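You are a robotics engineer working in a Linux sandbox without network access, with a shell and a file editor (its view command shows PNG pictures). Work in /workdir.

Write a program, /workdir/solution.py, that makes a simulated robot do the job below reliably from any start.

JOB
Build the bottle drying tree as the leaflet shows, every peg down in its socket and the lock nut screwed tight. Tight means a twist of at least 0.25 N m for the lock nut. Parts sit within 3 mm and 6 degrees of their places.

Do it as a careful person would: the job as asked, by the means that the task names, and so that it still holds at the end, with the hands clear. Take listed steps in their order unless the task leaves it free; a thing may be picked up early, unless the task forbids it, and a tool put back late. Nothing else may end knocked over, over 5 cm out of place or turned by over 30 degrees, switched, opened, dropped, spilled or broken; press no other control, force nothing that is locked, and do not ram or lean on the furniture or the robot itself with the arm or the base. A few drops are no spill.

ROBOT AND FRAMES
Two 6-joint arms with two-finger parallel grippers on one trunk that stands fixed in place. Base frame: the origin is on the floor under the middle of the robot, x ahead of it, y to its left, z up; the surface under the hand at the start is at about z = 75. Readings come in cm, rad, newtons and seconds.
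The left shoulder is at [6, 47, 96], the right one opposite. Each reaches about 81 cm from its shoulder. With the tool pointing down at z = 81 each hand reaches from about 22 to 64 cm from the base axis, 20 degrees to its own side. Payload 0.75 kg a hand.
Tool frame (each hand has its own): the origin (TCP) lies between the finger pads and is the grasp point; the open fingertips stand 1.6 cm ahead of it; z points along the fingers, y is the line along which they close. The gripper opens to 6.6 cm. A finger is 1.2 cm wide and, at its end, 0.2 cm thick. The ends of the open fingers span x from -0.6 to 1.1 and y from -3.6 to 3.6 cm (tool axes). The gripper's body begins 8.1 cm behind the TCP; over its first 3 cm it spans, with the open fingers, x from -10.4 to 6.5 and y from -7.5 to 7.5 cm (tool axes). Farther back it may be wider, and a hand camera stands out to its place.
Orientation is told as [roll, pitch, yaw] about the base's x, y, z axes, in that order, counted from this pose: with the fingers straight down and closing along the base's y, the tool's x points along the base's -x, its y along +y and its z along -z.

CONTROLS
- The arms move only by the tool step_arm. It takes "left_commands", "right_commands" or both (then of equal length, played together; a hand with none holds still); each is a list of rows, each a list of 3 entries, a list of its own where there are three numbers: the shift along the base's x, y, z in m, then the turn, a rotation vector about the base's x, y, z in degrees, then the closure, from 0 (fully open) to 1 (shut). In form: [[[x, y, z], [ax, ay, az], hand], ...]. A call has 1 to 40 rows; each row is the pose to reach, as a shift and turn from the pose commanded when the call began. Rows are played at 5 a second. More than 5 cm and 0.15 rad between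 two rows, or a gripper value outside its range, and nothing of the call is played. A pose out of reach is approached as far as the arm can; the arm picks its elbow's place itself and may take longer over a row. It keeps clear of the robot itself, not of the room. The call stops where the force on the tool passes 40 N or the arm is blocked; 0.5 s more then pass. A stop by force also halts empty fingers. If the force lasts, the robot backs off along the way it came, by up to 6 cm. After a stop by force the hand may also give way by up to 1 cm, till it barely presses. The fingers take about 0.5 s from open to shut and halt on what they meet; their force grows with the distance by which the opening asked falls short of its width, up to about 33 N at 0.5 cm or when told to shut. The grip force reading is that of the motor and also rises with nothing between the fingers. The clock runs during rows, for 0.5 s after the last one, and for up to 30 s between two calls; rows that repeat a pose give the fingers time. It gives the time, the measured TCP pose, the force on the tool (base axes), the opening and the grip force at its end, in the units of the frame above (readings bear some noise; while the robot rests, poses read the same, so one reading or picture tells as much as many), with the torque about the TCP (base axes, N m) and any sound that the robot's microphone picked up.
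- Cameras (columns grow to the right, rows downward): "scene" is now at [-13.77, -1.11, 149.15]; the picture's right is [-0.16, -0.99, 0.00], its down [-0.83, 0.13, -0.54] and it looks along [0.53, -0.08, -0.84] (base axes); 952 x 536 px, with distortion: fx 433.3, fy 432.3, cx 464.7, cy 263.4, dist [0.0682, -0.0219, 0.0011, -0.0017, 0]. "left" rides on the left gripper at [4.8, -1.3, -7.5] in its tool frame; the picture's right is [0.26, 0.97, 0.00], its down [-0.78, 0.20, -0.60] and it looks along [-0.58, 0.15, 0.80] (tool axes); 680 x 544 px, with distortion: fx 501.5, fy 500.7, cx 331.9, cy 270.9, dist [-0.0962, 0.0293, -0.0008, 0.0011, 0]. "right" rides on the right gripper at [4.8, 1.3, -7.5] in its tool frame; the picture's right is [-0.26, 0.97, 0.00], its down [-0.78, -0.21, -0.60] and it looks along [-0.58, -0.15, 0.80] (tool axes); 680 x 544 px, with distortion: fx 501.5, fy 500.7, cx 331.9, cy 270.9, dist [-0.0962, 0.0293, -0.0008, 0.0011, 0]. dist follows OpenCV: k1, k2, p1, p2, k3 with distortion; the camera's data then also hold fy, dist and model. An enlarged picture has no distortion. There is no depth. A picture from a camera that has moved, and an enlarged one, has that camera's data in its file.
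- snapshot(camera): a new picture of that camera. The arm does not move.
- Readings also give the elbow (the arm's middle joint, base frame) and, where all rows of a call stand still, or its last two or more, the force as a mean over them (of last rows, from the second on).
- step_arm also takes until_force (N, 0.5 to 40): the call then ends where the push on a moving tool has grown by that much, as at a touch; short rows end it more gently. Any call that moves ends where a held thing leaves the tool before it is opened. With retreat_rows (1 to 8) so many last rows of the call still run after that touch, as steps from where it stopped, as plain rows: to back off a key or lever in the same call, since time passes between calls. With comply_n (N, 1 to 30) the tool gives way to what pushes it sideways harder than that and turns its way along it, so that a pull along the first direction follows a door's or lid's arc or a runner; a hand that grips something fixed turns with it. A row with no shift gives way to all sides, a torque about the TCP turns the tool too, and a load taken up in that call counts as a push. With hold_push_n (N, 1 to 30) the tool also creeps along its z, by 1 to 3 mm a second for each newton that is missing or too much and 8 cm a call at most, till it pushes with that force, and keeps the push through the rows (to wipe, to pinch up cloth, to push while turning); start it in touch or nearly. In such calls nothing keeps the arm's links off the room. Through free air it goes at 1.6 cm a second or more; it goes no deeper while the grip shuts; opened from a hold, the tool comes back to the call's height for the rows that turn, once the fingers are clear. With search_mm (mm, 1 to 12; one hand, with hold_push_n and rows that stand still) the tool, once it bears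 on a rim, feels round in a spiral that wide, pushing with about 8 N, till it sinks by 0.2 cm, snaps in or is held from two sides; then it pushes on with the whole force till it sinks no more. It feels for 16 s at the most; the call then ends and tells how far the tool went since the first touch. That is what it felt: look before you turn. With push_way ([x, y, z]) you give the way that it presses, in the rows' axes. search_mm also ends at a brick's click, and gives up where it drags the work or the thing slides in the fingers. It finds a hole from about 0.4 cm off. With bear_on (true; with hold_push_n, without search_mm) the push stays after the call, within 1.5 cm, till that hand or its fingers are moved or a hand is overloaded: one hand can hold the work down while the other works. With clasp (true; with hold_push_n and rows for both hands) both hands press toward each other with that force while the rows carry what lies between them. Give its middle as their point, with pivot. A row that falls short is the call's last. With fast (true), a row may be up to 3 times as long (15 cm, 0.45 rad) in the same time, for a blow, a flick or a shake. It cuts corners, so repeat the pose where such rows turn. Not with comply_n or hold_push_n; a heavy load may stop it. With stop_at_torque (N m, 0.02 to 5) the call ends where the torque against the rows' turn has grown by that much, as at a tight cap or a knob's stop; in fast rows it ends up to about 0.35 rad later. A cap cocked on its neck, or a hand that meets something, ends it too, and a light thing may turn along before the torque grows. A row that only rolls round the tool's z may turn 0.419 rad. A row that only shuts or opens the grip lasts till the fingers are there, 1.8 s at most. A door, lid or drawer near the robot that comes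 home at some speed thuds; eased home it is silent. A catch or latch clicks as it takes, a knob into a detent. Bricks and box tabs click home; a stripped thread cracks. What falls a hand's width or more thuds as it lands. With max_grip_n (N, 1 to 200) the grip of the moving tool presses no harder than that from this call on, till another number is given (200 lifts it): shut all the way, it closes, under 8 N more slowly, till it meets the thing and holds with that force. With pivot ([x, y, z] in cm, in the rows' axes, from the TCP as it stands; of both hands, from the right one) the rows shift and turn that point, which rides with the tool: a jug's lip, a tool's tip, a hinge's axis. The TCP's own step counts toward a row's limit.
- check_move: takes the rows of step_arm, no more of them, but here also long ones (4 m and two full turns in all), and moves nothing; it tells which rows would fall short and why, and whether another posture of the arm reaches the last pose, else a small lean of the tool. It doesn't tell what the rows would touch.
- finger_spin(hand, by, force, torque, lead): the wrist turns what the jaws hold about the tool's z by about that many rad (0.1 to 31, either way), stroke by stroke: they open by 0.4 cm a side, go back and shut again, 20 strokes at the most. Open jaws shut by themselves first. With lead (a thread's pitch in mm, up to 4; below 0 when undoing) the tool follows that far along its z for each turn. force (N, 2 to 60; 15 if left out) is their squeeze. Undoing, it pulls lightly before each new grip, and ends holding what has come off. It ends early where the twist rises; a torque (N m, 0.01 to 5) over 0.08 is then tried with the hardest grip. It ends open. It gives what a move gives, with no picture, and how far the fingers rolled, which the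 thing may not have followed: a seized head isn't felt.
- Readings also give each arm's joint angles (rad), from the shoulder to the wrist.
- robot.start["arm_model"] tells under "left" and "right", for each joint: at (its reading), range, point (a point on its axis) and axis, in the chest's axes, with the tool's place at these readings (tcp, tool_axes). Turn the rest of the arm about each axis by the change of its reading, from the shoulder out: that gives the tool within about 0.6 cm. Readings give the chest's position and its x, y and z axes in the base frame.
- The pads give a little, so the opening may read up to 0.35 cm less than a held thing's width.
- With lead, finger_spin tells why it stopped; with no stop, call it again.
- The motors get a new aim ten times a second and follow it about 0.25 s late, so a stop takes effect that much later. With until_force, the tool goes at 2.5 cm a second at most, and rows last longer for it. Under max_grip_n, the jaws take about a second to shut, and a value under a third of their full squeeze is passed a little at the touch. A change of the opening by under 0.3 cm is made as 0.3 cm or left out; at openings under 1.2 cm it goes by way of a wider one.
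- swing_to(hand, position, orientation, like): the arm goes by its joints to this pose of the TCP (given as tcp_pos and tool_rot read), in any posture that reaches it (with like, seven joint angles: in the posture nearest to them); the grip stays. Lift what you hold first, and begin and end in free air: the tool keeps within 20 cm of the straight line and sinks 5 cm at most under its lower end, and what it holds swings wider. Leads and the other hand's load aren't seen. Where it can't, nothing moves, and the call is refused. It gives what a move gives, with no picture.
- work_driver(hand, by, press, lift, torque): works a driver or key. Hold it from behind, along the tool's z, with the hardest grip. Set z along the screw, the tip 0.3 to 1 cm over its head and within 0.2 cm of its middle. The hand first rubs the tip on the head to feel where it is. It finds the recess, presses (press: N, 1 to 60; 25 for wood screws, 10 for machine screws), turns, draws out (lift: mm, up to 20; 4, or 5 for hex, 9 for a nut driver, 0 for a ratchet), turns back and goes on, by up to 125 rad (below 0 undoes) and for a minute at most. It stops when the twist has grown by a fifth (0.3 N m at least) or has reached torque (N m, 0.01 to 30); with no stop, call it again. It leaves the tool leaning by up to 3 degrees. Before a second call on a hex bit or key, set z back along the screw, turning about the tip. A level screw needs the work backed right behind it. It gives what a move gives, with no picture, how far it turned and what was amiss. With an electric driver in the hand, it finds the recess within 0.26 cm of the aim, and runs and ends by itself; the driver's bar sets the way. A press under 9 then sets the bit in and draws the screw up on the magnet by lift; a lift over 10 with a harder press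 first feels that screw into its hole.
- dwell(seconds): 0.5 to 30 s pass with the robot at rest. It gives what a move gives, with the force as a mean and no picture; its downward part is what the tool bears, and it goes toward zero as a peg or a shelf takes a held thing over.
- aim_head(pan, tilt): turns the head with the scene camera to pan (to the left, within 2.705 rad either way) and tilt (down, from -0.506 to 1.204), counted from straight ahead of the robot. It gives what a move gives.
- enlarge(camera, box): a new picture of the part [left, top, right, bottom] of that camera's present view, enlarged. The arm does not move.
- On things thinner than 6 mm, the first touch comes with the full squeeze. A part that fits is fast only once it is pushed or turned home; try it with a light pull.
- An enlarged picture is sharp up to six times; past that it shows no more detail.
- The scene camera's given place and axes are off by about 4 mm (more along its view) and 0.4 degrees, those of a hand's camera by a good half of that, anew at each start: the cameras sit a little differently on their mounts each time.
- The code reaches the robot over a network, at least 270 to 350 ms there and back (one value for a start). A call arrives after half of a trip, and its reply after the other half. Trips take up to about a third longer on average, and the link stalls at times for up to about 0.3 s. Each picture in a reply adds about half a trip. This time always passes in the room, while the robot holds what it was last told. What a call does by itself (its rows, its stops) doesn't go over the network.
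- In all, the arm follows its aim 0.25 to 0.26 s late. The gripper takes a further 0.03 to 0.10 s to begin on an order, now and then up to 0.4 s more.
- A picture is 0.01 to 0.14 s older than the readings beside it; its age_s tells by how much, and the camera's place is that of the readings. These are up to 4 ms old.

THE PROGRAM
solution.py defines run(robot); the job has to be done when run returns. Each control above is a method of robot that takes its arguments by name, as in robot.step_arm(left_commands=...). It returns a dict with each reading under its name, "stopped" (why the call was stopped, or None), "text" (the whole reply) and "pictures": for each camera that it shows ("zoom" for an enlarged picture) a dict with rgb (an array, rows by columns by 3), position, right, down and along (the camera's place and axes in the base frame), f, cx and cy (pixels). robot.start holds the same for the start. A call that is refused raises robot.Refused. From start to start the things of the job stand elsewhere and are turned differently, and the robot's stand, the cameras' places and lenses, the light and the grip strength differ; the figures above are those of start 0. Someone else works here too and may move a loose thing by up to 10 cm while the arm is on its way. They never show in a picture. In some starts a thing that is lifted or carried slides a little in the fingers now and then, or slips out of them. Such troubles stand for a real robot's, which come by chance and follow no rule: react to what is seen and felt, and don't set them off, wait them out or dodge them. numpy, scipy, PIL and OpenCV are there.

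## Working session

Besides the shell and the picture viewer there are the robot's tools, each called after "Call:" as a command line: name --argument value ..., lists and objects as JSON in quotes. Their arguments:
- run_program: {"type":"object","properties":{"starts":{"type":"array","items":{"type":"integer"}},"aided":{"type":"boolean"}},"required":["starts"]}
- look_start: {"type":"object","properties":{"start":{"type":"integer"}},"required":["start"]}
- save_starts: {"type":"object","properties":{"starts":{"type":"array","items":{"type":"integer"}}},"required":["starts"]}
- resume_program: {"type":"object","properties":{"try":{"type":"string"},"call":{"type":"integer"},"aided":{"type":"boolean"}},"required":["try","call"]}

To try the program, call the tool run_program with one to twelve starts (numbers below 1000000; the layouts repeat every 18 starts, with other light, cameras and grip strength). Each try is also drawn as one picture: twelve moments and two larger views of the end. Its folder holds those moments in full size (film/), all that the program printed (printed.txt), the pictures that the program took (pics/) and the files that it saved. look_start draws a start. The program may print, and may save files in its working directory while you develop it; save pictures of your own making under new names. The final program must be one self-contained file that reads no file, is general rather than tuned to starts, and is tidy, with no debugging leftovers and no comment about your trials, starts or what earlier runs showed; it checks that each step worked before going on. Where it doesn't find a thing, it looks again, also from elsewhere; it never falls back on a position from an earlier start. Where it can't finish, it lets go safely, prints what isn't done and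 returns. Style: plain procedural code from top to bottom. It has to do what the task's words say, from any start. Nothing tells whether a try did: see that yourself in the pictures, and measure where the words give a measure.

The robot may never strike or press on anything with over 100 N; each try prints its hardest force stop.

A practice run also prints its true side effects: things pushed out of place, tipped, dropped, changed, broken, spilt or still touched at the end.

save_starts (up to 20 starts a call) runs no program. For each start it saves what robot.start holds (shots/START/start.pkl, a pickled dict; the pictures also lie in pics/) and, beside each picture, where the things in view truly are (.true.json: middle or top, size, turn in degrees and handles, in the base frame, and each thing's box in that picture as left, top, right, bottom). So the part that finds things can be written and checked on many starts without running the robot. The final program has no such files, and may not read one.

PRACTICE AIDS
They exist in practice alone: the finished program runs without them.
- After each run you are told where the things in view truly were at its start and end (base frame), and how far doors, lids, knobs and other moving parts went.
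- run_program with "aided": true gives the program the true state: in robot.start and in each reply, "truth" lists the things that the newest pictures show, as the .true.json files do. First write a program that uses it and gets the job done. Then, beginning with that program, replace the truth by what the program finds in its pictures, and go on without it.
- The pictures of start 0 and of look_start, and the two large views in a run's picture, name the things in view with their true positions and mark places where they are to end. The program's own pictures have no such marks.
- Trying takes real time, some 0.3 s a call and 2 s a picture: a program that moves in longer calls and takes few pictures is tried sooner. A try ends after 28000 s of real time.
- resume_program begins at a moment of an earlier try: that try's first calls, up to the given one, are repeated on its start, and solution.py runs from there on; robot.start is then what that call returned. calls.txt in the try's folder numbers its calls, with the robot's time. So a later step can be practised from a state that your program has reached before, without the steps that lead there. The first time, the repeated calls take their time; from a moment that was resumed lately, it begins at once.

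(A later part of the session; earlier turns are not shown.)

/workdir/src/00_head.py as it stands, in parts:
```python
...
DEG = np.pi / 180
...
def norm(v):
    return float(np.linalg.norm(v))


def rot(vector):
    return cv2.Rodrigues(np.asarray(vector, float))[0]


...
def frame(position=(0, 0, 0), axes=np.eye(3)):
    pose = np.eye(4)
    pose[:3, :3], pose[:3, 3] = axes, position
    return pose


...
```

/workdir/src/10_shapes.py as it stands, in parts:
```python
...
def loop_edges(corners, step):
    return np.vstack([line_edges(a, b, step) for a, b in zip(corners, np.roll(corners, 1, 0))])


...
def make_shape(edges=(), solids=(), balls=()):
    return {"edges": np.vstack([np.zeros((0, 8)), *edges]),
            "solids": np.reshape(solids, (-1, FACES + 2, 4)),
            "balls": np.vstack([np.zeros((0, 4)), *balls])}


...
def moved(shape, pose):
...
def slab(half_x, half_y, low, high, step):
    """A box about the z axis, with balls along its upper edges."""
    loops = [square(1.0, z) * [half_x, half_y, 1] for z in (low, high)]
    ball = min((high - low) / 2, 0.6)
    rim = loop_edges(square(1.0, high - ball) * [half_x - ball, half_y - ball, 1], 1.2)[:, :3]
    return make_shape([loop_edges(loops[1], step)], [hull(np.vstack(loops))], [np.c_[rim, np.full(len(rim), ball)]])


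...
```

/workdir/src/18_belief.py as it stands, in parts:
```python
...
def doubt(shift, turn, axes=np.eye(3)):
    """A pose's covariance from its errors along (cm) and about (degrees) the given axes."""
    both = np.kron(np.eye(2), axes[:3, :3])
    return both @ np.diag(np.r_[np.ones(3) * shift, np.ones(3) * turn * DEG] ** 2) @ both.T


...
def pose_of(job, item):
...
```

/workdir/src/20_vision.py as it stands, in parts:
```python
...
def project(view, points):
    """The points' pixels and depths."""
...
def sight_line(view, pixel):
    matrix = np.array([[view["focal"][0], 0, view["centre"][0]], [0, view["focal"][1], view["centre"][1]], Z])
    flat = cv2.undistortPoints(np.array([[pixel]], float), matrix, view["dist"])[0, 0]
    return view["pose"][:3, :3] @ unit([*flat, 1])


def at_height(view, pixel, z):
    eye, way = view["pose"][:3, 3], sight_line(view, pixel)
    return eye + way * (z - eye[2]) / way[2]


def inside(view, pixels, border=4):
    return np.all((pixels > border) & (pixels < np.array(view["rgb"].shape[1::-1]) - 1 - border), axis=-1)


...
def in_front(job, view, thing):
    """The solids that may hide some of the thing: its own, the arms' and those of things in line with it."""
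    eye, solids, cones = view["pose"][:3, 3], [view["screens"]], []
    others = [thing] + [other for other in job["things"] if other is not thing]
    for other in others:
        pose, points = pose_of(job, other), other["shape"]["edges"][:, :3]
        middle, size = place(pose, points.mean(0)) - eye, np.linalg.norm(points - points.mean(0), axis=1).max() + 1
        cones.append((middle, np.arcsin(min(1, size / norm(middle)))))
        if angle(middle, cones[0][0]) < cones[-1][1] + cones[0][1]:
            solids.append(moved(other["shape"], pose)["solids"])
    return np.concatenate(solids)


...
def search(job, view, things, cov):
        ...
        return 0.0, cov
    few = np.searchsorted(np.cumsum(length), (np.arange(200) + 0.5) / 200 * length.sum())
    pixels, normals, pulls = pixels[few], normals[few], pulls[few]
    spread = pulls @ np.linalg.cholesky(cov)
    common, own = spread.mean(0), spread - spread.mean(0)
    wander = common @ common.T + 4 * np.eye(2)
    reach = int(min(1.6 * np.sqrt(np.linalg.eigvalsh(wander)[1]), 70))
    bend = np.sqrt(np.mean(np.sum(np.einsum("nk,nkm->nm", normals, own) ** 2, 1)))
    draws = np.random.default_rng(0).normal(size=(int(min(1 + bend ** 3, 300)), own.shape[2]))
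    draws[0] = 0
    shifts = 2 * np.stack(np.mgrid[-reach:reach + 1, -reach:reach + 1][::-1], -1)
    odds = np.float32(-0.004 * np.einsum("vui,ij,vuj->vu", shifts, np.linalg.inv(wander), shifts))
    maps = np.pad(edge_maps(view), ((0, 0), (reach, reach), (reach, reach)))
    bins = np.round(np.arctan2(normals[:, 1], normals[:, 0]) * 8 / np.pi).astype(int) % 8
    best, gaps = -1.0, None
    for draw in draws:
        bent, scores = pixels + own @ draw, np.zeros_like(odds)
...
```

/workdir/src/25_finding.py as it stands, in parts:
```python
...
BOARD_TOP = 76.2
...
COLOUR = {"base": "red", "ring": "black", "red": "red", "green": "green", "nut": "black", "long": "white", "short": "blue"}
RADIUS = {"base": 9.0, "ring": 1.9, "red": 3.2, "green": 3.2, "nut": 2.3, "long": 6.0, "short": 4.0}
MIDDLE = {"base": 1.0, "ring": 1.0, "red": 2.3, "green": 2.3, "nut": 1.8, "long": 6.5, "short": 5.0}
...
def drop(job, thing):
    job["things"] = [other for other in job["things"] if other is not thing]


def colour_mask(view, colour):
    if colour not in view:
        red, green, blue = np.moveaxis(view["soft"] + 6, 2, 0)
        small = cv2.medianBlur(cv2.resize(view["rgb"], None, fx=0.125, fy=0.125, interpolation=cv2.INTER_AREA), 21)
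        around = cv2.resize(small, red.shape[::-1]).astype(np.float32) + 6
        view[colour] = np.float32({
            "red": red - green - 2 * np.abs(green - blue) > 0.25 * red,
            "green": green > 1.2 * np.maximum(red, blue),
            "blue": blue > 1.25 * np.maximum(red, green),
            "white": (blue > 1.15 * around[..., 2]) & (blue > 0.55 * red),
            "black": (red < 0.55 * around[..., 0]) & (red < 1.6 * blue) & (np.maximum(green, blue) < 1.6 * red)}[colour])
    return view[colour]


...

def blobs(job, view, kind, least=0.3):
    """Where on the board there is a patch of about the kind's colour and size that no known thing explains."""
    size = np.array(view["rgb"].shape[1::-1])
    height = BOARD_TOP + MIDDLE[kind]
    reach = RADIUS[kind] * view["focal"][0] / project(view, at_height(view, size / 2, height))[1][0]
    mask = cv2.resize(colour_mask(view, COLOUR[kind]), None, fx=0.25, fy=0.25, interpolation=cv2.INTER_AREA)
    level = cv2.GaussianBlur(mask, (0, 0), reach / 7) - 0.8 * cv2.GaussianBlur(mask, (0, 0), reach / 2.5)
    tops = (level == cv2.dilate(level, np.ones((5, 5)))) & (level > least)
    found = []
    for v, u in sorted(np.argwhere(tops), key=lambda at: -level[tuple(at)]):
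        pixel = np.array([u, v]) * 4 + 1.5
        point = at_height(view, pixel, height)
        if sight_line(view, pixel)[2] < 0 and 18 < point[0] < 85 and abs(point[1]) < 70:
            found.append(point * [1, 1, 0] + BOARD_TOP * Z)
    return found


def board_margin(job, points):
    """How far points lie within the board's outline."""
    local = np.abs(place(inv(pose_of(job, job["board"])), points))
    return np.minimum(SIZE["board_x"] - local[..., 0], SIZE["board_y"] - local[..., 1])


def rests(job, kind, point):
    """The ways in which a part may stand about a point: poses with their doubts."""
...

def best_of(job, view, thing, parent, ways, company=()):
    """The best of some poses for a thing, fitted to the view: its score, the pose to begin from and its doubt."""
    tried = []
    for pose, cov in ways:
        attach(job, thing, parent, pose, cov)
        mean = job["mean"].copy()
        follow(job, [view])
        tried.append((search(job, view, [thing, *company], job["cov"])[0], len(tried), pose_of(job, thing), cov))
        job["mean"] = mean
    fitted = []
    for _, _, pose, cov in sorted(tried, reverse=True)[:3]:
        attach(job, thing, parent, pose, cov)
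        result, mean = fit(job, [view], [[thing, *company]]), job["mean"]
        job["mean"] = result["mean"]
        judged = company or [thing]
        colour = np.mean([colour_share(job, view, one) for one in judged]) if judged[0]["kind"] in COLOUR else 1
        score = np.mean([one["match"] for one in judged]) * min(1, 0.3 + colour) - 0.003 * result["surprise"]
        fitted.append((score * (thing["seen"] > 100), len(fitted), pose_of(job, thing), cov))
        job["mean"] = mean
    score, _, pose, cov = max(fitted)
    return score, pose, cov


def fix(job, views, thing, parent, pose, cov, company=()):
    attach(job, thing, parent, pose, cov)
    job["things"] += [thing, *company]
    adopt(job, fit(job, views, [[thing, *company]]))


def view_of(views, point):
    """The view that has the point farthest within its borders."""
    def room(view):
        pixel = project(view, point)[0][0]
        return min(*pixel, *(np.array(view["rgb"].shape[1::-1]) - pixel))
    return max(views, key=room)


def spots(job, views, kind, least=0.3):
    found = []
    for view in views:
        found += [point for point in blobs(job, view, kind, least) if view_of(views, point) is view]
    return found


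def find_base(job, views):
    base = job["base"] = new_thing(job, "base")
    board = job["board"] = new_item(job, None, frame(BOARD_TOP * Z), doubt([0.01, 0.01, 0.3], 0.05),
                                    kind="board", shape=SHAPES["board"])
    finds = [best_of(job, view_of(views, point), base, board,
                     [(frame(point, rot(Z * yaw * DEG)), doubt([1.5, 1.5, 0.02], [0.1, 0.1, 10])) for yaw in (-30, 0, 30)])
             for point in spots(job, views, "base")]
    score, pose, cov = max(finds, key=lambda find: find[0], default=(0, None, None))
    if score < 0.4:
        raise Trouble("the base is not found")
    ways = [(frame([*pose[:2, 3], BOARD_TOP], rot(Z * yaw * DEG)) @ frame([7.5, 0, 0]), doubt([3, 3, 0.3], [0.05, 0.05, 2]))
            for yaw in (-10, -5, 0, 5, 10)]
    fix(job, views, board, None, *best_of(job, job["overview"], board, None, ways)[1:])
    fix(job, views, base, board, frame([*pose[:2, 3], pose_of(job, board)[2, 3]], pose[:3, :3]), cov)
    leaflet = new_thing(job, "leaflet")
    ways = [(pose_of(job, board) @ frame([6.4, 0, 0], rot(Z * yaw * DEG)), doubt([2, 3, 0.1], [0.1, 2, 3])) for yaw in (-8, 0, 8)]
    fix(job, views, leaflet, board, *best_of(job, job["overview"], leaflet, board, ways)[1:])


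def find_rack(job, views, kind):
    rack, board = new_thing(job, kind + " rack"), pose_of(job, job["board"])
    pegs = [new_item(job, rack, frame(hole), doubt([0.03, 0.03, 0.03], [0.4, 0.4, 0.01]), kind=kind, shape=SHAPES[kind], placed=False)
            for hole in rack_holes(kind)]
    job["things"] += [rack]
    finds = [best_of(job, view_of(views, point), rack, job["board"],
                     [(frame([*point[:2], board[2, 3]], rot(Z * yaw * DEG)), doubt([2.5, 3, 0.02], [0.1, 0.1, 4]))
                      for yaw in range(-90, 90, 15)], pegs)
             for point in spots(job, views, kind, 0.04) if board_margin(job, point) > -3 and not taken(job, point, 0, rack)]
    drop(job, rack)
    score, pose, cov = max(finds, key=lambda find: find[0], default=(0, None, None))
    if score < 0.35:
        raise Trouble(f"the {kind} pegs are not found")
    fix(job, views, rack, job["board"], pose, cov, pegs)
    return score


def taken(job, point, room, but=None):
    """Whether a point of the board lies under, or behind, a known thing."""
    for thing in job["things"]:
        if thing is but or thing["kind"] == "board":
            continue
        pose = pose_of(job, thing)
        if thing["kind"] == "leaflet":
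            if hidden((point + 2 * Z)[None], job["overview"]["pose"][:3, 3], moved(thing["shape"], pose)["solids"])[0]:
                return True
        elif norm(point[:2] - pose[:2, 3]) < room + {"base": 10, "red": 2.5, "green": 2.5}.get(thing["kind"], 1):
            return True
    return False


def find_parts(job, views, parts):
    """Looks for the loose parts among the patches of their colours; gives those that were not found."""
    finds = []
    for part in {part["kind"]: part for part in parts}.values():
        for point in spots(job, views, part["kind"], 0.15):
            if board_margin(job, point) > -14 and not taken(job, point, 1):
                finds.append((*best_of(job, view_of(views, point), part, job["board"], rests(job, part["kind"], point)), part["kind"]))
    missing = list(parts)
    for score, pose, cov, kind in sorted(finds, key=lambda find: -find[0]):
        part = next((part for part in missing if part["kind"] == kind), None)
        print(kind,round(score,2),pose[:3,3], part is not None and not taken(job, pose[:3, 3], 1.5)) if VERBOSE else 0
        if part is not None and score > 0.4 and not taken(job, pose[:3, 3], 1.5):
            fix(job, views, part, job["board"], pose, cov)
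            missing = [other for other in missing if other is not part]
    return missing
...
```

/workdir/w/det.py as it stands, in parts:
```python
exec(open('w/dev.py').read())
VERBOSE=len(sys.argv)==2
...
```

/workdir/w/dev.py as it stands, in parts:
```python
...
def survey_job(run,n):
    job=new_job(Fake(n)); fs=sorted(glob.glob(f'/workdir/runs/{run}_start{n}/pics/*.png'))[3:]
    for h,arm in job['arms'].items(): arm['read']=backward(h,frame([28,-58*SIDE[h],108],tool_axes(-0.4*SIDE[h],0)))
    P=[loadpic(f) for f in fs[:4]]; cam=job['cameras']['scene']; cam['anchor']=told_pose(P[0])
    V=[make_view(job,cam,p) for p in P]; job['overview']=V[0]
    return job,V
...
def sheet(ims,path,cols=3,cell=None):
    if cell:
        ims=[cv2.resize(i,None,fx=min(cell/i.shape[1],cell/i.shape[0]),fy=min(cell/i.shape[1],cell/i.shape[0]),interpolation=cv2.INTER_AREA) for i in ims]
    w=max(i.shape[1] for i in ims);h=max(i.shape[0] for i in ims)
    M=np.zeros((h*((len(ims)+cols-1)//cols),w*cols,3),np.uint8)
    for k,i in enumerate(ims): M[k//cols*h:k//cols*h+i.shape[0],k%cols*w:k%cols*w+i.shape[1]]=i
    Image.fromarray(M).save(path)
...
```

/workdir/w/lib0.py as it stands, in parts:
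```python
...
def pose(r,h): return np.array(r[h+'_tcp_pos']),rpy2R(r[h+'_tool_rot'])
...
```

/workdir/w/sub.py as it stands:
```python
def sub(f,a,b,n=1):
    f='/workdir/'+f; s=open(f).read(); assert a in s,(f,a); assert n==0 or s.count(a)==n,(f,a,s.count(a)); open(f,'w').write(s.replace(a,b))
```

View /workdir/w/a.png

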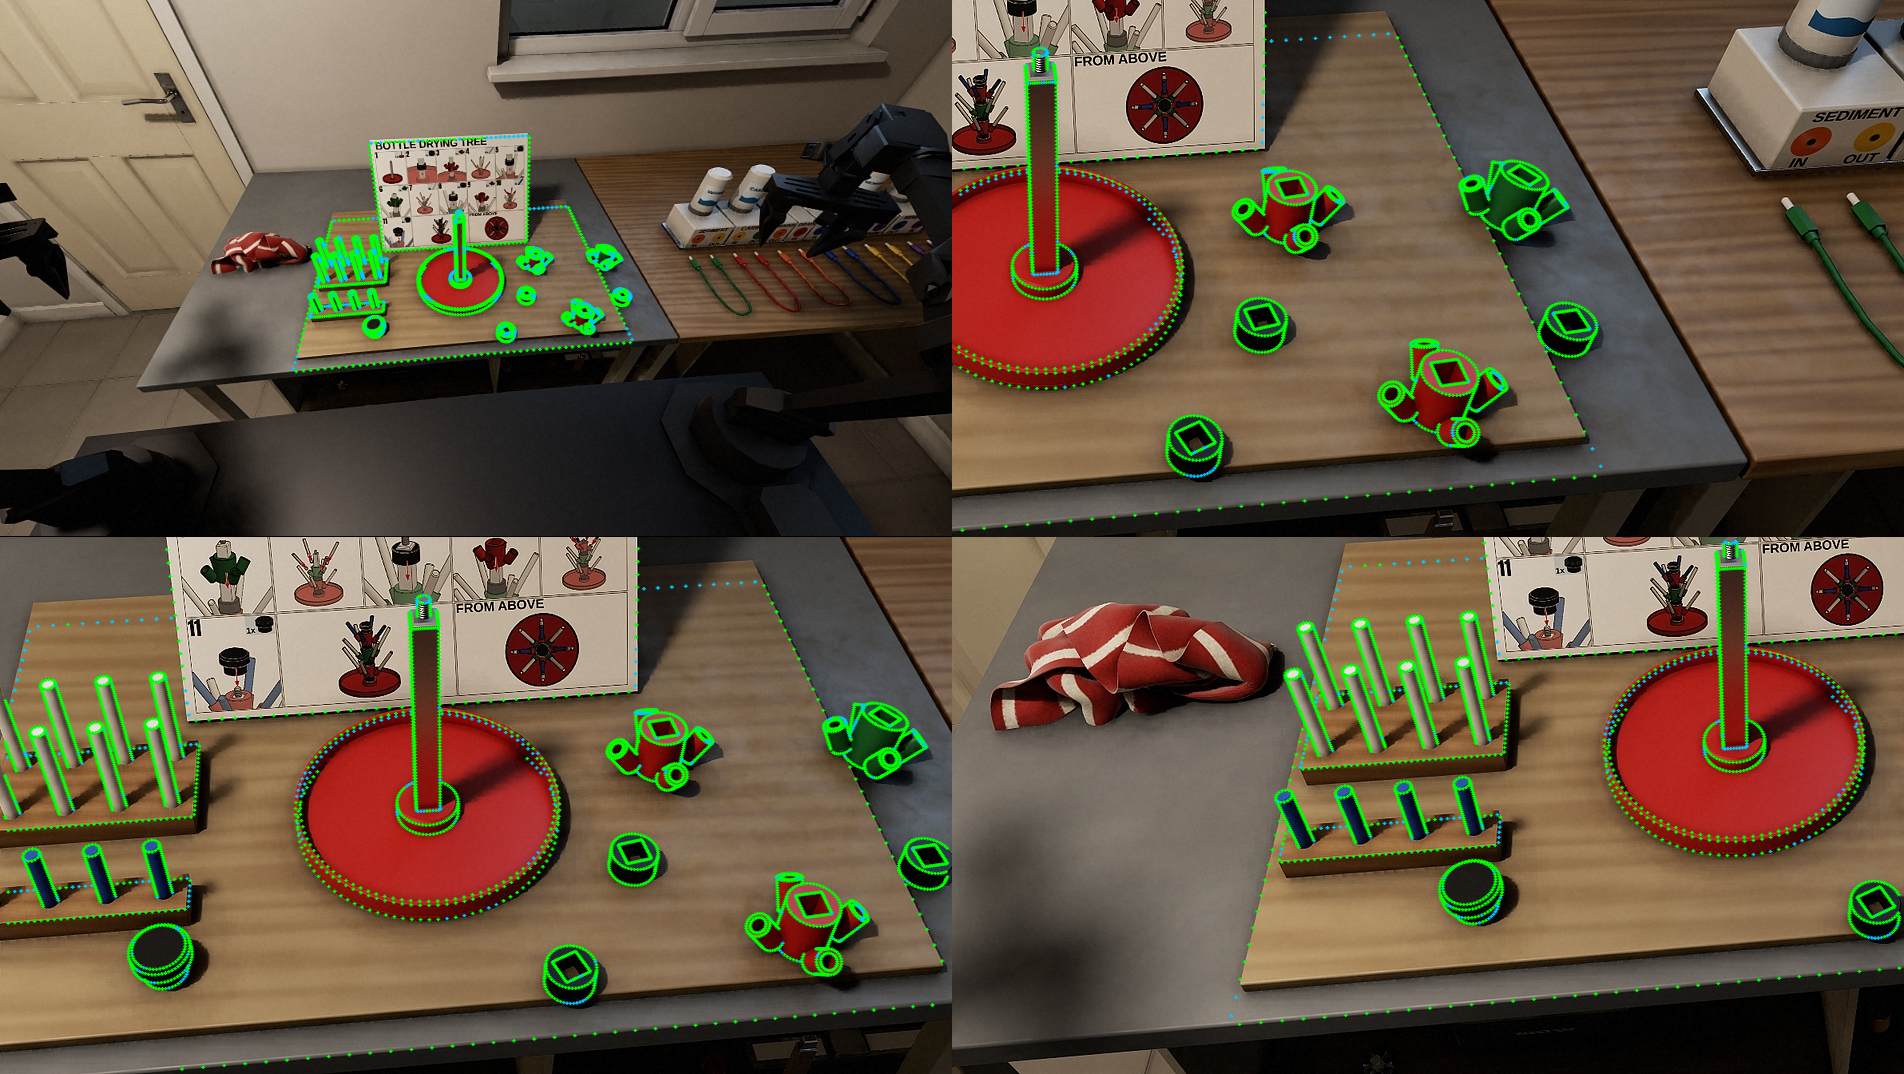

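```bash
cd /workdir; python3 - <<'E'
import sys; sys.path.insert(0,'w')
from sub import sub
sub('src/10_shapes.py','make_shape([loop_edges(loops[1], step)], [hull','make_shape([loop_edges(loop, step) for loop in loops], [hull')
sub('src/25_finding.py','''    ways = [(frame([*pose[:2, 3], BOARD_TOP], rot(Z * yaw * DEG)) @ frame([7.5, 0, 0]), doubt([3, 3, 0.3], [0.05, 0.05, 2]))
            for yaw in (-10, -5, 0, 5, 10)]
    fix(job, views, board, None, *best_of(job, job["overview"], board, None, ways)[1:])''','''    ways = [(frame([*pose[:2, 3], BOARD_TOP], rot(Z * yaw * DEG)) @ frame([ahead, 0, 0]), doubt([0.8, 3, 0.3], [0.05, 0.05, 2]))
            for yaw in (-8, -4, 0, 4, 8) for ahead in range(0, 15, 2)]
    fix(job, views, board, None, *best_of(job, job["overview"], board, None, ways, tries=10)[1:])''')
sub('src/25_finding.py','ways, company=()):','ways, company=(), tries=2):')
sub('src/25_finding.py','reverse=True)[:3]','reverse=True)[:tries]')
sub('src/25_finding.py','''found.append(point * [1, 1, 0] + BOARD_TOP * Z)''','''found.append((level[v, u], point * [1, 1, 0] + BOARD_TOP * Z))''')
sub('src/25_finding.py','''    for v, u in sorted(np.argwhere(tops), key=lambda at: -level[tuple(at)]):''','''    for v, u in np.argwhere(tops):''')
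sub('src/25_finding.py','''    found = []
    for view in views:
        found += [point for point in blobs(job, view, kind, least) if view_of(views, point) is view]
    return found''','''    """The patches of all views, the clearest first."""
    found = [blob for view in views for blob in blobs(job, view, kind, least) if view_of(views, blob[1]) is view]
    return [point for _, point in sorted(found, key=lambda blob: -blob[0])]''')
sub('src/25_finding.py','''    job["things"] += [rack]
    finds = [best_of(job, view_of(views, point), rack, job["board"],
                     [(frame([*point[:2], board[2, 3]], rot(Z * yaw * DEG)), doubt([2.5, 3, 0.02], [0.1, 0.1, 4]))
                      for yaw in range(-90, 90, 15)], pegs)
             for point in spots(job, views, kind, 0.04) if board_margin(job, point) > -3 and not taken(job, point, 0, rack)]
    drop(job, rack)
''','''    finds = []
    for point in spots(job, views, kind, 0.04):
        if board_margin(job, point) > -3 and not taken(job, point, 0) and all(find[0] < 0.75 for find in finds):
            ways = [(frame([*point[:2], board[2, 3]], rot(Z * yaw * DEG)), doubt([2.5, 3, 0.02], [0.1, 0.1, 3]))
                    for yaw in range(-90, 90, 10)]
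            finds.append(best_of(job, view_of(views, point), rack, job["board"], ways, pegs))
''')
sub('src/25_finding.py','''def taken(job, point, room, but=None):''','def taken(job, point, room):')
sub('src/25_finding.py','''        if thing is but or thing["kind"] == "board":''','''        if thing["kind"] == "board":''')
sub('src/25_finding.py','''            if board_margin(job, point) > -14 and not taken(job, point, 1):''','''            if max(board_margin(job, point + side * Y) for side in (-10, 0, 10)) > -2.5 and not taken(job, point, 1):''')
sub('src/20_vision.py','''    others = [thing] + [other for other in job["things"] if other is not thing]
''','''    others = [thing] + [other for other in job["things"] if other is not thing]
    if thing["parent"] is not None and "shape" in thing["parent"]:
        others.append(thing["parent"])
''')
sub('src/20_vision.py','int(min(1 + bend ** 3, 300))','int(min(1 + bend ** 3 / 4, 200))')
E
(python3 w/det.py 0 1 2 3 4 5 > w/o1.txt 2>&1 &  python3 w/det.py 6 7 8 9 10 11 > w/o2.txt 2>&1; wait); cat w/o1.txt w/o2.txt
```

```text
0 time 5 22 57 missing [] racks [0.93 0.96] base [ 1.06  0.49 -0.11] 0.5 0.86
    board 0.76 [6.8 0. ] | leaflet 0.95 [13.3  0.1] | long rack 0.66 [ 3.9 28. ] | short rack 0.75 [-8.4 27.8] | ring 0.99 e0.7 y1 t0/0 | ring 0.99 e0.8 y0 t0/0 | ring 0.96 e1.5 y-0 t1/0 | red 0.92 e0.8 y-0 t12/13 | red 0.91 e0.7 y0 t0/0 | green 0.90 e0.9 y0 t12/12 | nut 0.81 [-17.3   5. ]
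1 time 11 23 26 missing [] racks [0.98 0.98] base [ 0.84 -1.14 -0.2 ] -1.8 0.87
    board 0.73 [ 6.8 -0. ] | leaflet 0.95 [13.3  0. ] | long rack 0.59 [ 4.4 28. ] | short rack 0.50 [-8. 28.] | ring 1.00 e1.1 y-1 t0/0 | ring 0.99 e1.2 y-1 t0/0 | ring 0.99 e1.3 y0 t0/0 | red 0.92 e1.2 y-0 t0/0 | red 0.92 e1.3 y-0 t0/0 | green 0.89 e1.3 y-1 t0/0 | nut 0.88 [-16.3  17.2]
2 time 4 27 30 missing [] racks [0.97 0.98] base [ 0.31 -0.19 -0.01] -1.2 0.89
    board 0.83 [ 6.8 -0. ] | leaflet 0.97 [13.3  0. ] | long rack 0.63 [ 4.2 28. ] | short rack 0.55 [-8.2 28. ] | ring 0.99 e0.5 y0 t0/0 | ring 0.99 e0.5 y-1 t0/0 | ring 0.99 e0.5 y1 t0/0 | red 0.94 e0.7 y-0 t1/0 | red 0.93 e0.5 y0 t0/0 | green 0.91 e0.6 y0 t1/0 | nut 0.82 [-17.7   6.3]
3 time 11 40 22 missing [] racks [0.91 0.98] base [ 0.35  0.26 -0.1 ] 0.3 0.86
    board 0.72 [6.8 0. ] | leaflet 0.93 [13.3  0.1] | long rack 0.55 [ 4.1 28. ] | short rack 0.74 [-8.2 27.9] | ring 0.99 e0.3 y0 t0/0 | ring 0.98 e1.1 y0 t1/0 | ring 0.98 e0.4 y-0 t0/0 | red 0.92 e0.3 y0 t0/0 | green 0.90 e0.3 y0 t0/0 | red 0.89 e0.3 y0 t0/0 | nut 0.80 [-18.7  24.5]
4 time 4 15 25 missing [] racks [0.97 0.95] base [ 1.11  0.48 -0.3 ] -0.4 0.92
    board 0.57 [  6.9 -10.4] | leaflet 1.00 [13.2  0.1] | long rack 0.55 [ 3.9 27.8] | short rack 0.72 [-8.3 27.7] | ring 0.99 e0.9 y0 t0/0 | ring 0.98 e0.9 y1 t0/0 | ring 0.99 e1.9 y1 t1/0 | red 0.95 e0.9 y-0 t0/0 | red 0.93 e0.8 y0 t0/0 | nut 0.91 [-17.7  -4.3] | green 0.90 e0.8 y1 t0/0
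5 time 3 9 5 missing [] racks [0.94 0.95] base [ 1.04  0.06 -0.16] -0.7 0.89
    board 0.70 [6.8 0.1] | leaflet 0.96 [13.3  0.1] | long rack 0.66 [ 4.  28.1] | short rack 0.68 [-8.4 27.9] | ring 0.96 e0.6 y1 t0/0 | ring 0.97 e1.6 y-0 t1/0 | red 0.93 e0.6 y0 t0/0 | red 0.89 e0.6 y0 t0/0 | green 0.87 e0.5 y-0 t18/19 | ring 0.92 e0.6 y1 t0/0 | nut 0.32 [-18.5   6.8]
6 time 3 14 15 missing [] racks [0.96 0.95] base [ 0.64  0.04 -0.11] -1.6 0.88
    board 0.88 [6.7 0.1] | leaflet 0.95 [13.3  0.1] | long rack 0.67 [ 4.  28.1] | short rack 0.61 [-8.3 28. ] | ring 1.00 e0.2 y0 t0/0 | ring 0.95 e0.1 y-2 t19/19 | red 0.94 e0.2 y0 t0/0 | ring 0.99 e0.3 y-0 t0/0 | red 0.90 e0.2 y0 t0/0 | green 0.89 e0.2 y0 t0/0 | nut 0.81 [-17.    9.9]
7 time 6 27 51 missing [] racks [0.99 0.98] base [ 0.53  0.04 -0.01] -1.1 0.88
    board 0.76 [6.8 0. ] | leaflet 0.98 [13.3  0. ] | long rack 0.53 [ 4.2 28. ] | short rack 0.50 [-8.1 28. ] | ring 1.00 e0.2 y-0 t0/0 | ring 1.00 e0.2 y-0 t0/0 | ring 0.99 e0.2 y1 t0/0 | red 0.94 e0.2 y0 t0/0 | red 0.92 e0.2 y-0 t0/0 | green 0.90 e0.2 y0 t0/0 | nut 0.81 [-18.3   8.7]
8 time 4 25 31 missing [] racks [0.96 0.96] base [ 0.89 -0.6  -0.02] -1.8 0.90
    board 0.85 [6.7 0. ] | leaflet 0.96 [13.3  0. ] | long rack 0.64 [ 4.3 28. ] | short rack 0.58 [-8.1 28. ] | ring 1.00 e0.7 y-0 t0/0 | ring 0.98 e0.6 y-1 t1/0 | ring 0.96 e1.4 y-1 t1/0 | red 0.92 e0.7 y-1 t0/0 | green 0.89 e0.9 y-1 t13/14 | red 0.89 e0.7 y-0 t0/0 | nut 0.87 [-13.8  21.3]
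9 time 13 15 53 missing ['ring'] racks [0.99 0.97] base [ 0.45  0.43 -0.1 ] -0.1 0.89
    board 0.76 [6.8 0. ] | leaflet 0.88 [13.1 -0.1] | long rack 0.46 [ 4.1 28. ] | short rack 0.71 [-8.2 27.9] | ring 0.99 e0.3 y-0 t0/0 | ring 0.99 e0.3 y1 t0/0 | red 0.93 e0.3 y-0 t0/0 | red 0.90 e0.4 y0 t0/0 | green 0.89 e0.3 y0 t0/0 | nut 0.80 [-18.9  16.3]
10 time 6 19 17 missing [] racks [0.87 0.97] base [ 1.02  0.52 -0.26] -1.9 0.87
    board 0.66 [6.8 0. ] | leaflet 0.99 [13.2  0.1] | long rack 0.58 [ 4.2 28. ] | short rack 0.48 [-8.2 28. ] | ring 1.00 e0.6 y-0 t0/0 | ring 0.99 e1.5 y-0 t1/0 | ring 0.95 e0.7 y3 t28/26 | nut 0.92 [-14.5  19.2] | green 0.93 e0.6 y0 t0/0 | red 0.92 e0.6 y-0 t14/14 | red 0.90 e0.7 y0 t0/0
Traceback (most recent call last):
  File "/workdir/w/det.py", line 6, in <module>
    find_base(job,views); t1=time.time(); s=[find_rack(job,views,k) for k in ('long','short')]; t2=time.time()
                                             ~~~~~~~~~^^^^^^^^^^^^^
  File "/workdir/src/25_finding.py", line 157, in find_rack
    raise Trouble(f"the {kind} pegs are not found")
Trouble: the long pegs are not found
```

```bash
cd /workdir; export OMP_NUM_THREADS=1; cat > w/t.py <<'E'
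exec(open('w/dev.py').read())
ims=[]
for n,k,vi in ((11,'long',3),(5,'long',3),(9,'ring',2)):
    job,V=survey_job('007',n); v=V[vi]; m=colour_mask(v,COLOUR[k]); im=v['rgb'].copy()
    for l,p in blobs(job,v,k,0.04 if k=='long' else .15):
        u=project(v,p+MIDDLE[k]*Z)[0][0].astype(int); cv2.putText(im,'%.2f'%l,tuple(map(int,u)),0,.6,(0,255,0),2)
    ims+=[im,np.uint8(np.dstack([m]*3)*255)]
sheet(ims,'w/a.png',2,700)
E
python3 w/t.py
```

```text
(no output)
```

View /workdir/w/a.png

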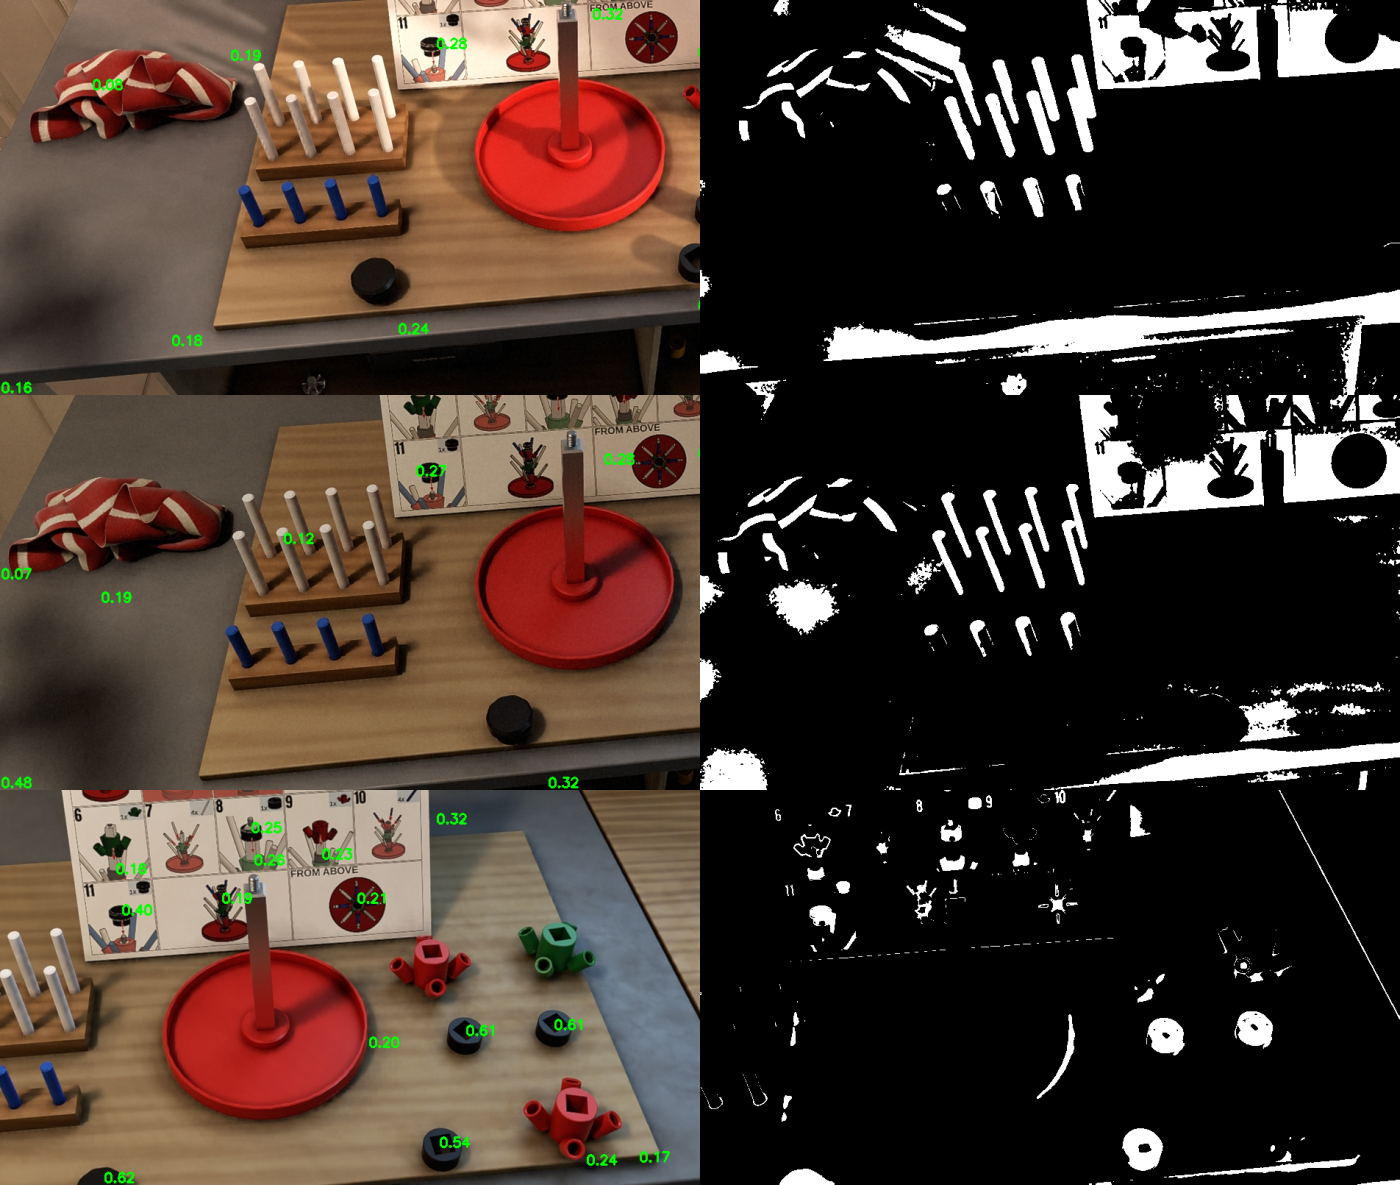

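```bash
cd /workdir; export OMP_NUM_THREADS=1; python3 - <<'E'
import sys; sys.path.insert(0,'w')
from sub import sub
f='src/25_finding.py'
sub(f,'''        view[colour] = np.float32({''','''        wide = np.ones((int(2.2 * scale_of(view)) | 1,) * 2)
        view[colour] = np.float32({''')
sub(f,'(blue > 1.15 * around[..., 2]) & (blue > 0.55 * red)','(blue > 1.2 * cv2.morphologyEx(blue, cv2.MORPH_OPEN, wide)) & (blue > 0.5 * red) & (blue < 1.3 * red)')
sub(f,'''def colour_mask(''','''def scale_of(view):
    """The pixels to a cm on the board, in the middle of the view."""
    middle = at_height(view, np.array(view["rgb"].shape[1::-1]) / 2, BOARD_TOP)
    return view["focal"][0] / np.clip(project(view, middle)[1][0], 10, 150)


def colour_mask(''')
sub(f,'''    size = np.array(view["rgb"].shape[1::-1])
    height = BOARD_TOP + MIDDLE[kind]
    reach = RADIUS[kind] * view["focal"][0] / project(view, at_height(view, size / 2, height))[1][0]
''','''    height, reach = BOARD_TOP + MIDDLE[kind], RADIUS[kind] * scale_of(view)
''')
sub(f,'''        if sight_line(view, pixel)[2] < 0 and 18''','''        if inside(view, pixel, reach / 2) and sight_line(view, pixel)[2] < 0 and 18''')
sub(f,'''    found = [blob for view in views for blob in blobs(job, view, kind, least) if view_of(views, blob[1]) is view]
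    return [point for _, point in sorted(found, key=lambda blob: -blob[0])]''','''    points = []
    for _, point in sorted((blob for view in views for blob in blobs(view, kind, least)), key=lambda blob: -blob[0]):
        if all(norm(point - other) > 1.5 for other in points):
            points.append(point)
    return points''')
sub(f,'def blobs(job, view, kind, least=0.3):','def blobs(view, kind, least):')
sub(f,' and size that no known thing explains.',' and size, and how clear it is.')
sub(f,'def spots(job, views, kind, least=0.3):','def spots(views, kind, least):')
sub(f,'spots(job, views, "base")','spots(views, "base", 0.3)')
sub(f,'spots(job, views, kind, 0.04)','spots(views, kind, 0.04)')
sub(f,'spots(job, views, part["kind"], 0.15)','spots(views, part["kind"], 0.2)')
sub(f,'''        fitted.append((score''','''        if parent is not None:
            balls = moved(thing["shape"], pose_of(job, thing))["balls"]
            sunk = np.minimum(pose_of(job, parent)[2, 3] - balls[:, 2], board_margin(job, balls[:, :3])) + balls[:, 3]
            score -= 0.4 * max(0, sunk.max() - 0.3) * (thing["kind"] in COLOUR)
        fitted.append((score''')
sub(f,'''    ways = [(frame([*pose[:2, 3], BOARD_TOP], rot(Z * yaw * DEG)) @ frame([ahead, 0, 0]), doubt([0.8, 3, 0.3], [0.05, 0.05, 2]))
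            for yaw in (-8, -4, 0, 4, 8) for ahead in range(0, 15, 2)]''','''    ways = [(frame([*pose[:2, 3], BOARD_TOP], rot(Z * yaw * DEG)) @ frame([ahead, 0, 0]), doubt([0.8, 1.5, 0.3], [0.05, 0.05, 2]))
            for yaw in (-8, -4, 0, 4, 8) for ahead in range(1, 14, 2)]''')
sub(f,'''    finds = []
    for part in {part["kind"]: part for part in parts}.values():
        for point in spots(views, part["kind"], 0.2):
            if max(board_margin(job, point + side * Y) for side in (-10, 0, 10)) > -2.5 and not taken(job, point, 1):
                finds.append((*best_of(job, view_of(views, point), part, job["board"], rests(job, part["kind"], point)), part["kind"]))
''','''    finds = []
    for kind, part in {part["kind"]: part for part in parts}.items():
        wanted = sum(other["kind"] == kind for other in parts)
        for point in spots(views, kind, 0.2):
            on_table = max(board_margin(job, point + side * Y) for side in (-10, 0, 10)) > -2.5
            if on_table and not taken(job, point, 1) and sum(find[0] > 0.75 and find[3] == kind for find in finds) < wanted:
                finds.append((*best_of(job, view_of(views, point), part, job["board"], rests(job, kind, point)), kind))
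''')
sub(f,'tries=2):','tries=3):')
sub(f,'frame([6.4, 0, 0]','frame([6.5, 0, 0]')
E
sed -i 's/find_base(job,views)/find_base(job,V[:1])/' w/det.py
(python3 w/det.py 0 1 2 3 4 5 > w/o1.txt 2>&1 &  python3 w/det.py 6 7 8 9 10 11 > w/o2.txt 2>&1; wait); cat w/o1.txt w/o2.txt
```

```text
0 time 1 2 3 missing [] racks [0.92 0.96] base [ 1.06  0.47 -0.2 ] -4.4 0.80
    board 0.84 [6.8 0.1] | leaflet 0.80 [13.4  0.2] | long rack 0.77 [ 4. 28.] | short rack 0.76 [-8.4 27.9] | ring 0.99 e0.6 y1 t0/0 | ring 0.99 e0.8 y0 t0/0 | ring 0.96 e0.6 y1 t0/0 | red 0.92 e0.8 y-0 t12/13 | red 0.91 e0.7 y0 t0/0 | green 0.90 e0.9 y0 t12/12 | nut 0.82 [-17.9   5.1]
1 time 1 2 3 missing [] racks [0.98 0.98] base [ 0.87 -1.11 -0.27] -3.3 0.84
    board 0.79 [ 6.8 -0.1] | leaflet 0.83 [15.   0.3] | long rack 0.69 [ 4.3 27.9] | short rack 0.52 [-8.1 27.9] | ring 0.99 e1.3 y-1 t0/0 | ring 1.00 e1.3 y-1 t0/0 | ring 0.99 e1.4 y0 t0/0 | red 0.91 e1.4 y-0 t0/0 | red 0.91 e1.4 y-0 t0/0 | green 0.89 e1.5 y-1 t0/0 | nut 0.88 [-16.4  17.1]
2 time 1 2 3 missing [] racks [0.95 0.98] base [ 0.18 -0.19 -0.04] -3.0 0.87
    board 0.81 [ 6.8 -0.1] | leaflet 0.79 [13.3  0. ] | long rack 0.65 [ 4.1 27.9] | short rack 0.54 [-8.2 27.9] | ring 1.00 e0.6 y0 t0/0 | ring 0.99 e0.7 y-1 t0/0 | ring 0.99 e0.6 y1 t0/0 | red 0.93 e0.6 y0 t0/0 | red 0.93 e0.7 y-0 t0/0 | green 0.92 e0.8 y0 t1/0 | nut 0.82 [-18.3   6.3]
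3 time 1 2 3 missing [] racks [0.91 0.97] base [ 0.54  0.43 -0.25] -3.5 0.83
    board 0.83 [6.8 0.1] | leaflet 0.83 [13.4  0.2] | long rack 0.71 [ 4.2 28.1] | short rack 0.74 [-8.2 28. ] | ring 0.99 e0.4 y1 t0/0 | ring 0.97 e0.4 y-0 t0/0 | red 0.92 e0.4 y0 t0/0 | green 0.91 e0.4 y1 t0/0 | ring 0.91 e0.4 y0 t0/0 | red 0.89 e0.4 y0 t0/0 | nut 0.79 [-18.7  24.6]
4 time 1 2 4 missing [] racks [0.98 0.95] base [ 0.85  0.11 -0.46] -3.5 0.87
    board 0.82 [ 6.8 -0. ] | leaflet 0.81 [13.3  0. ] | long rack 0.66 [ 4.1 27.9] | short rack 0.69 [-8.3 27.9] | ring 0.99 e0.6 y-0 t0/0 | ring 0.98 e0.6 y1 t0/0 | ring 0.97 e0.5 y0 t0/0 | red 0.95 e0.5 y-0 t0/0 | red 0.93 e0.5 y0 t0/0 | green 0.91 e0.5 y0 t0/0 | nut 0.89 [-17.8  -4.3]
5 time 1 2 4 missing [] racks [0.79 0.95] base [ 1.07  0.07 -0.24] -3.5 0.84
    board 0.83 [6.8 0. ] | leaflet 0.80 [13.4  0.1] | long rack 0.80 [ 4. 28.] | short rack 0.68 [-8.4 27.9] | ring 0.96 e0.7 y1 t0/0 | red 0.93 e0.7 y0 t0/0 | ring 0.94 e0.6 y0 t0/0 | red 0.89 e0.6 y0 t0/0 | green 0.87 e0.6 y-0 t18/19 | ring 0.92 e0.7 y1 t0/0 | nut 0.32 [-18.5   6.7]
6 time 1 3 3 missing [] racks [0.96 0.95] base [ 0.58  0.21 -0.23] -2.4 0.87
    board 0.83 [6.8 0.1] | leaflet 0.81 [13.5  0.1] | long rack 0.81 [ 4.1 28.1] | short rack 0.60 [-8.3 28. ] | ring 1.00 e0.3 y0 t0/0 | ring 0.95 e0.2 y-2 t19/19 | red 0.94 e0.2 y0 t0/0 | ring 0.99 e0.3 y-0 t0/0 | red 0.90 e0.2 y0 t0/0 | green 0.89 e0.2 y0 t0/0 | nut 0.82 [-17.6   9.7]
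7 time 1 2 3 missing [] racks [0.99 0.98] base [ 0.4  -0.04 -0.07] -2.1 0.86
    board 0.83 [ 6.9 -0.1] | leaflet 0.81 [13.3 -0. ] | long rack 0.65 [ 4.2 27.9] | short rack 0.50 [-8.2 27.9] | ring 1.00 e0.4 y-0 t0/0 | ring 1.00 e0.5 y-0 t0/0 | ring 0.99 e0.4 y1 t0/0 | red 0.93 e0.4 y0 t0/0 | red 0.91 e0.4 y-0 t0/0 | green 0.90 e0.4 y0 t0/0 | nut 0.81 [-18.3   8.6]
8 time 1 2 3 missing [] racks [0.95 0.96] base [ 0.67 -0.54 -0.  ] -3.1 0.85
    board 0.83 [ 6.8 -0. ] | leaflet 0.81 [13.5 -0. ] | long rack 0.81 [ 4.3 28. ] | short rack 0.57 [-8.1 28. ] | ring 1.00 e0.7 y-0 t0/0 | ring 0.98 e0.8 y-1 t1/0 | red 0.93 e0.7 y-1 t0/0 | red 0.89 e0.8 y-0 t0/0 | green 0.88 e0.9 y-1 t13/14 | nut 0.87 [-13.8  21.3] | ring 0.89 e0.7 y-1 t0/0
9 time 1 2 2 missing [] racks [0.99 0.97] base [ 0.41  0.34 -0.12] 0.7 0.79
    board 0.81 [ 6.8 -0.1] | leaflet 0.85 [15.   0.5] | long rack 0.48 [ 4.  27.9] | short rack 0.73 [-8.3 27.8] | ring 0.99 e0.2 y0 t0/0 | ring 0.99 e0.2 y1 t0/0 | ring 0.99 e0.2 y2 t0/0 | red 0.93 e0.2 y-0 t0/0 | red 0.90 e0.2 y0 t0/0 | green 0.89 e0.1 y0 t0/0 | nut 0.81 [-19.   16.2]
10 time 1 2 3 missing [] racks [0.92 0.97] base [ 0.86  0.55 -0.27] -2.9 0.84
    board 0.77 [ 6.8 -0.1] | leaflet 0.79 [13.2  0.1] | long rack 0.65 [ 4.1 27.9] | short rack 0.47 [-8.3 27.9] | ring 1.00 e0.5 y-0 t0/0 | ring 0.98 e0.4 y-0 t0/0 | ring 0.95 e0.6 y3 t28/26 | nut 0.92 [-14.6  19.1] | green 0.93 e0.4 y0 t0/0 | red 0.92 e0.4 y-0 t14/14 | red 0.90 e0.5 y0 t0/0
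11 time 1 3 3 missing [] racks [0.89 0.96] base [ 1.71 -0.05 -0.2 ] -3.8 0.84
    board 0.76 [ 6.7 -0.1] | leaflet 0.82 [13.3 -0. ] | long rack 0.57 [ 3.8 27.7] | short rack 0.73 [-8.4 27.7] | ring 1.00 e1.0 y-0 t0/0 | ring 0.99 e1.0 y1 t0/0 | ring 0.99 e1.1 y1 t0/0 | red 0.91 e1.1 y-0 t0/0 | red 0.90 e1.1 y0 t0/0 | green 0.91 e1.2 y0 t0/0 | nut 0.76 [-16.9  21.4]
```

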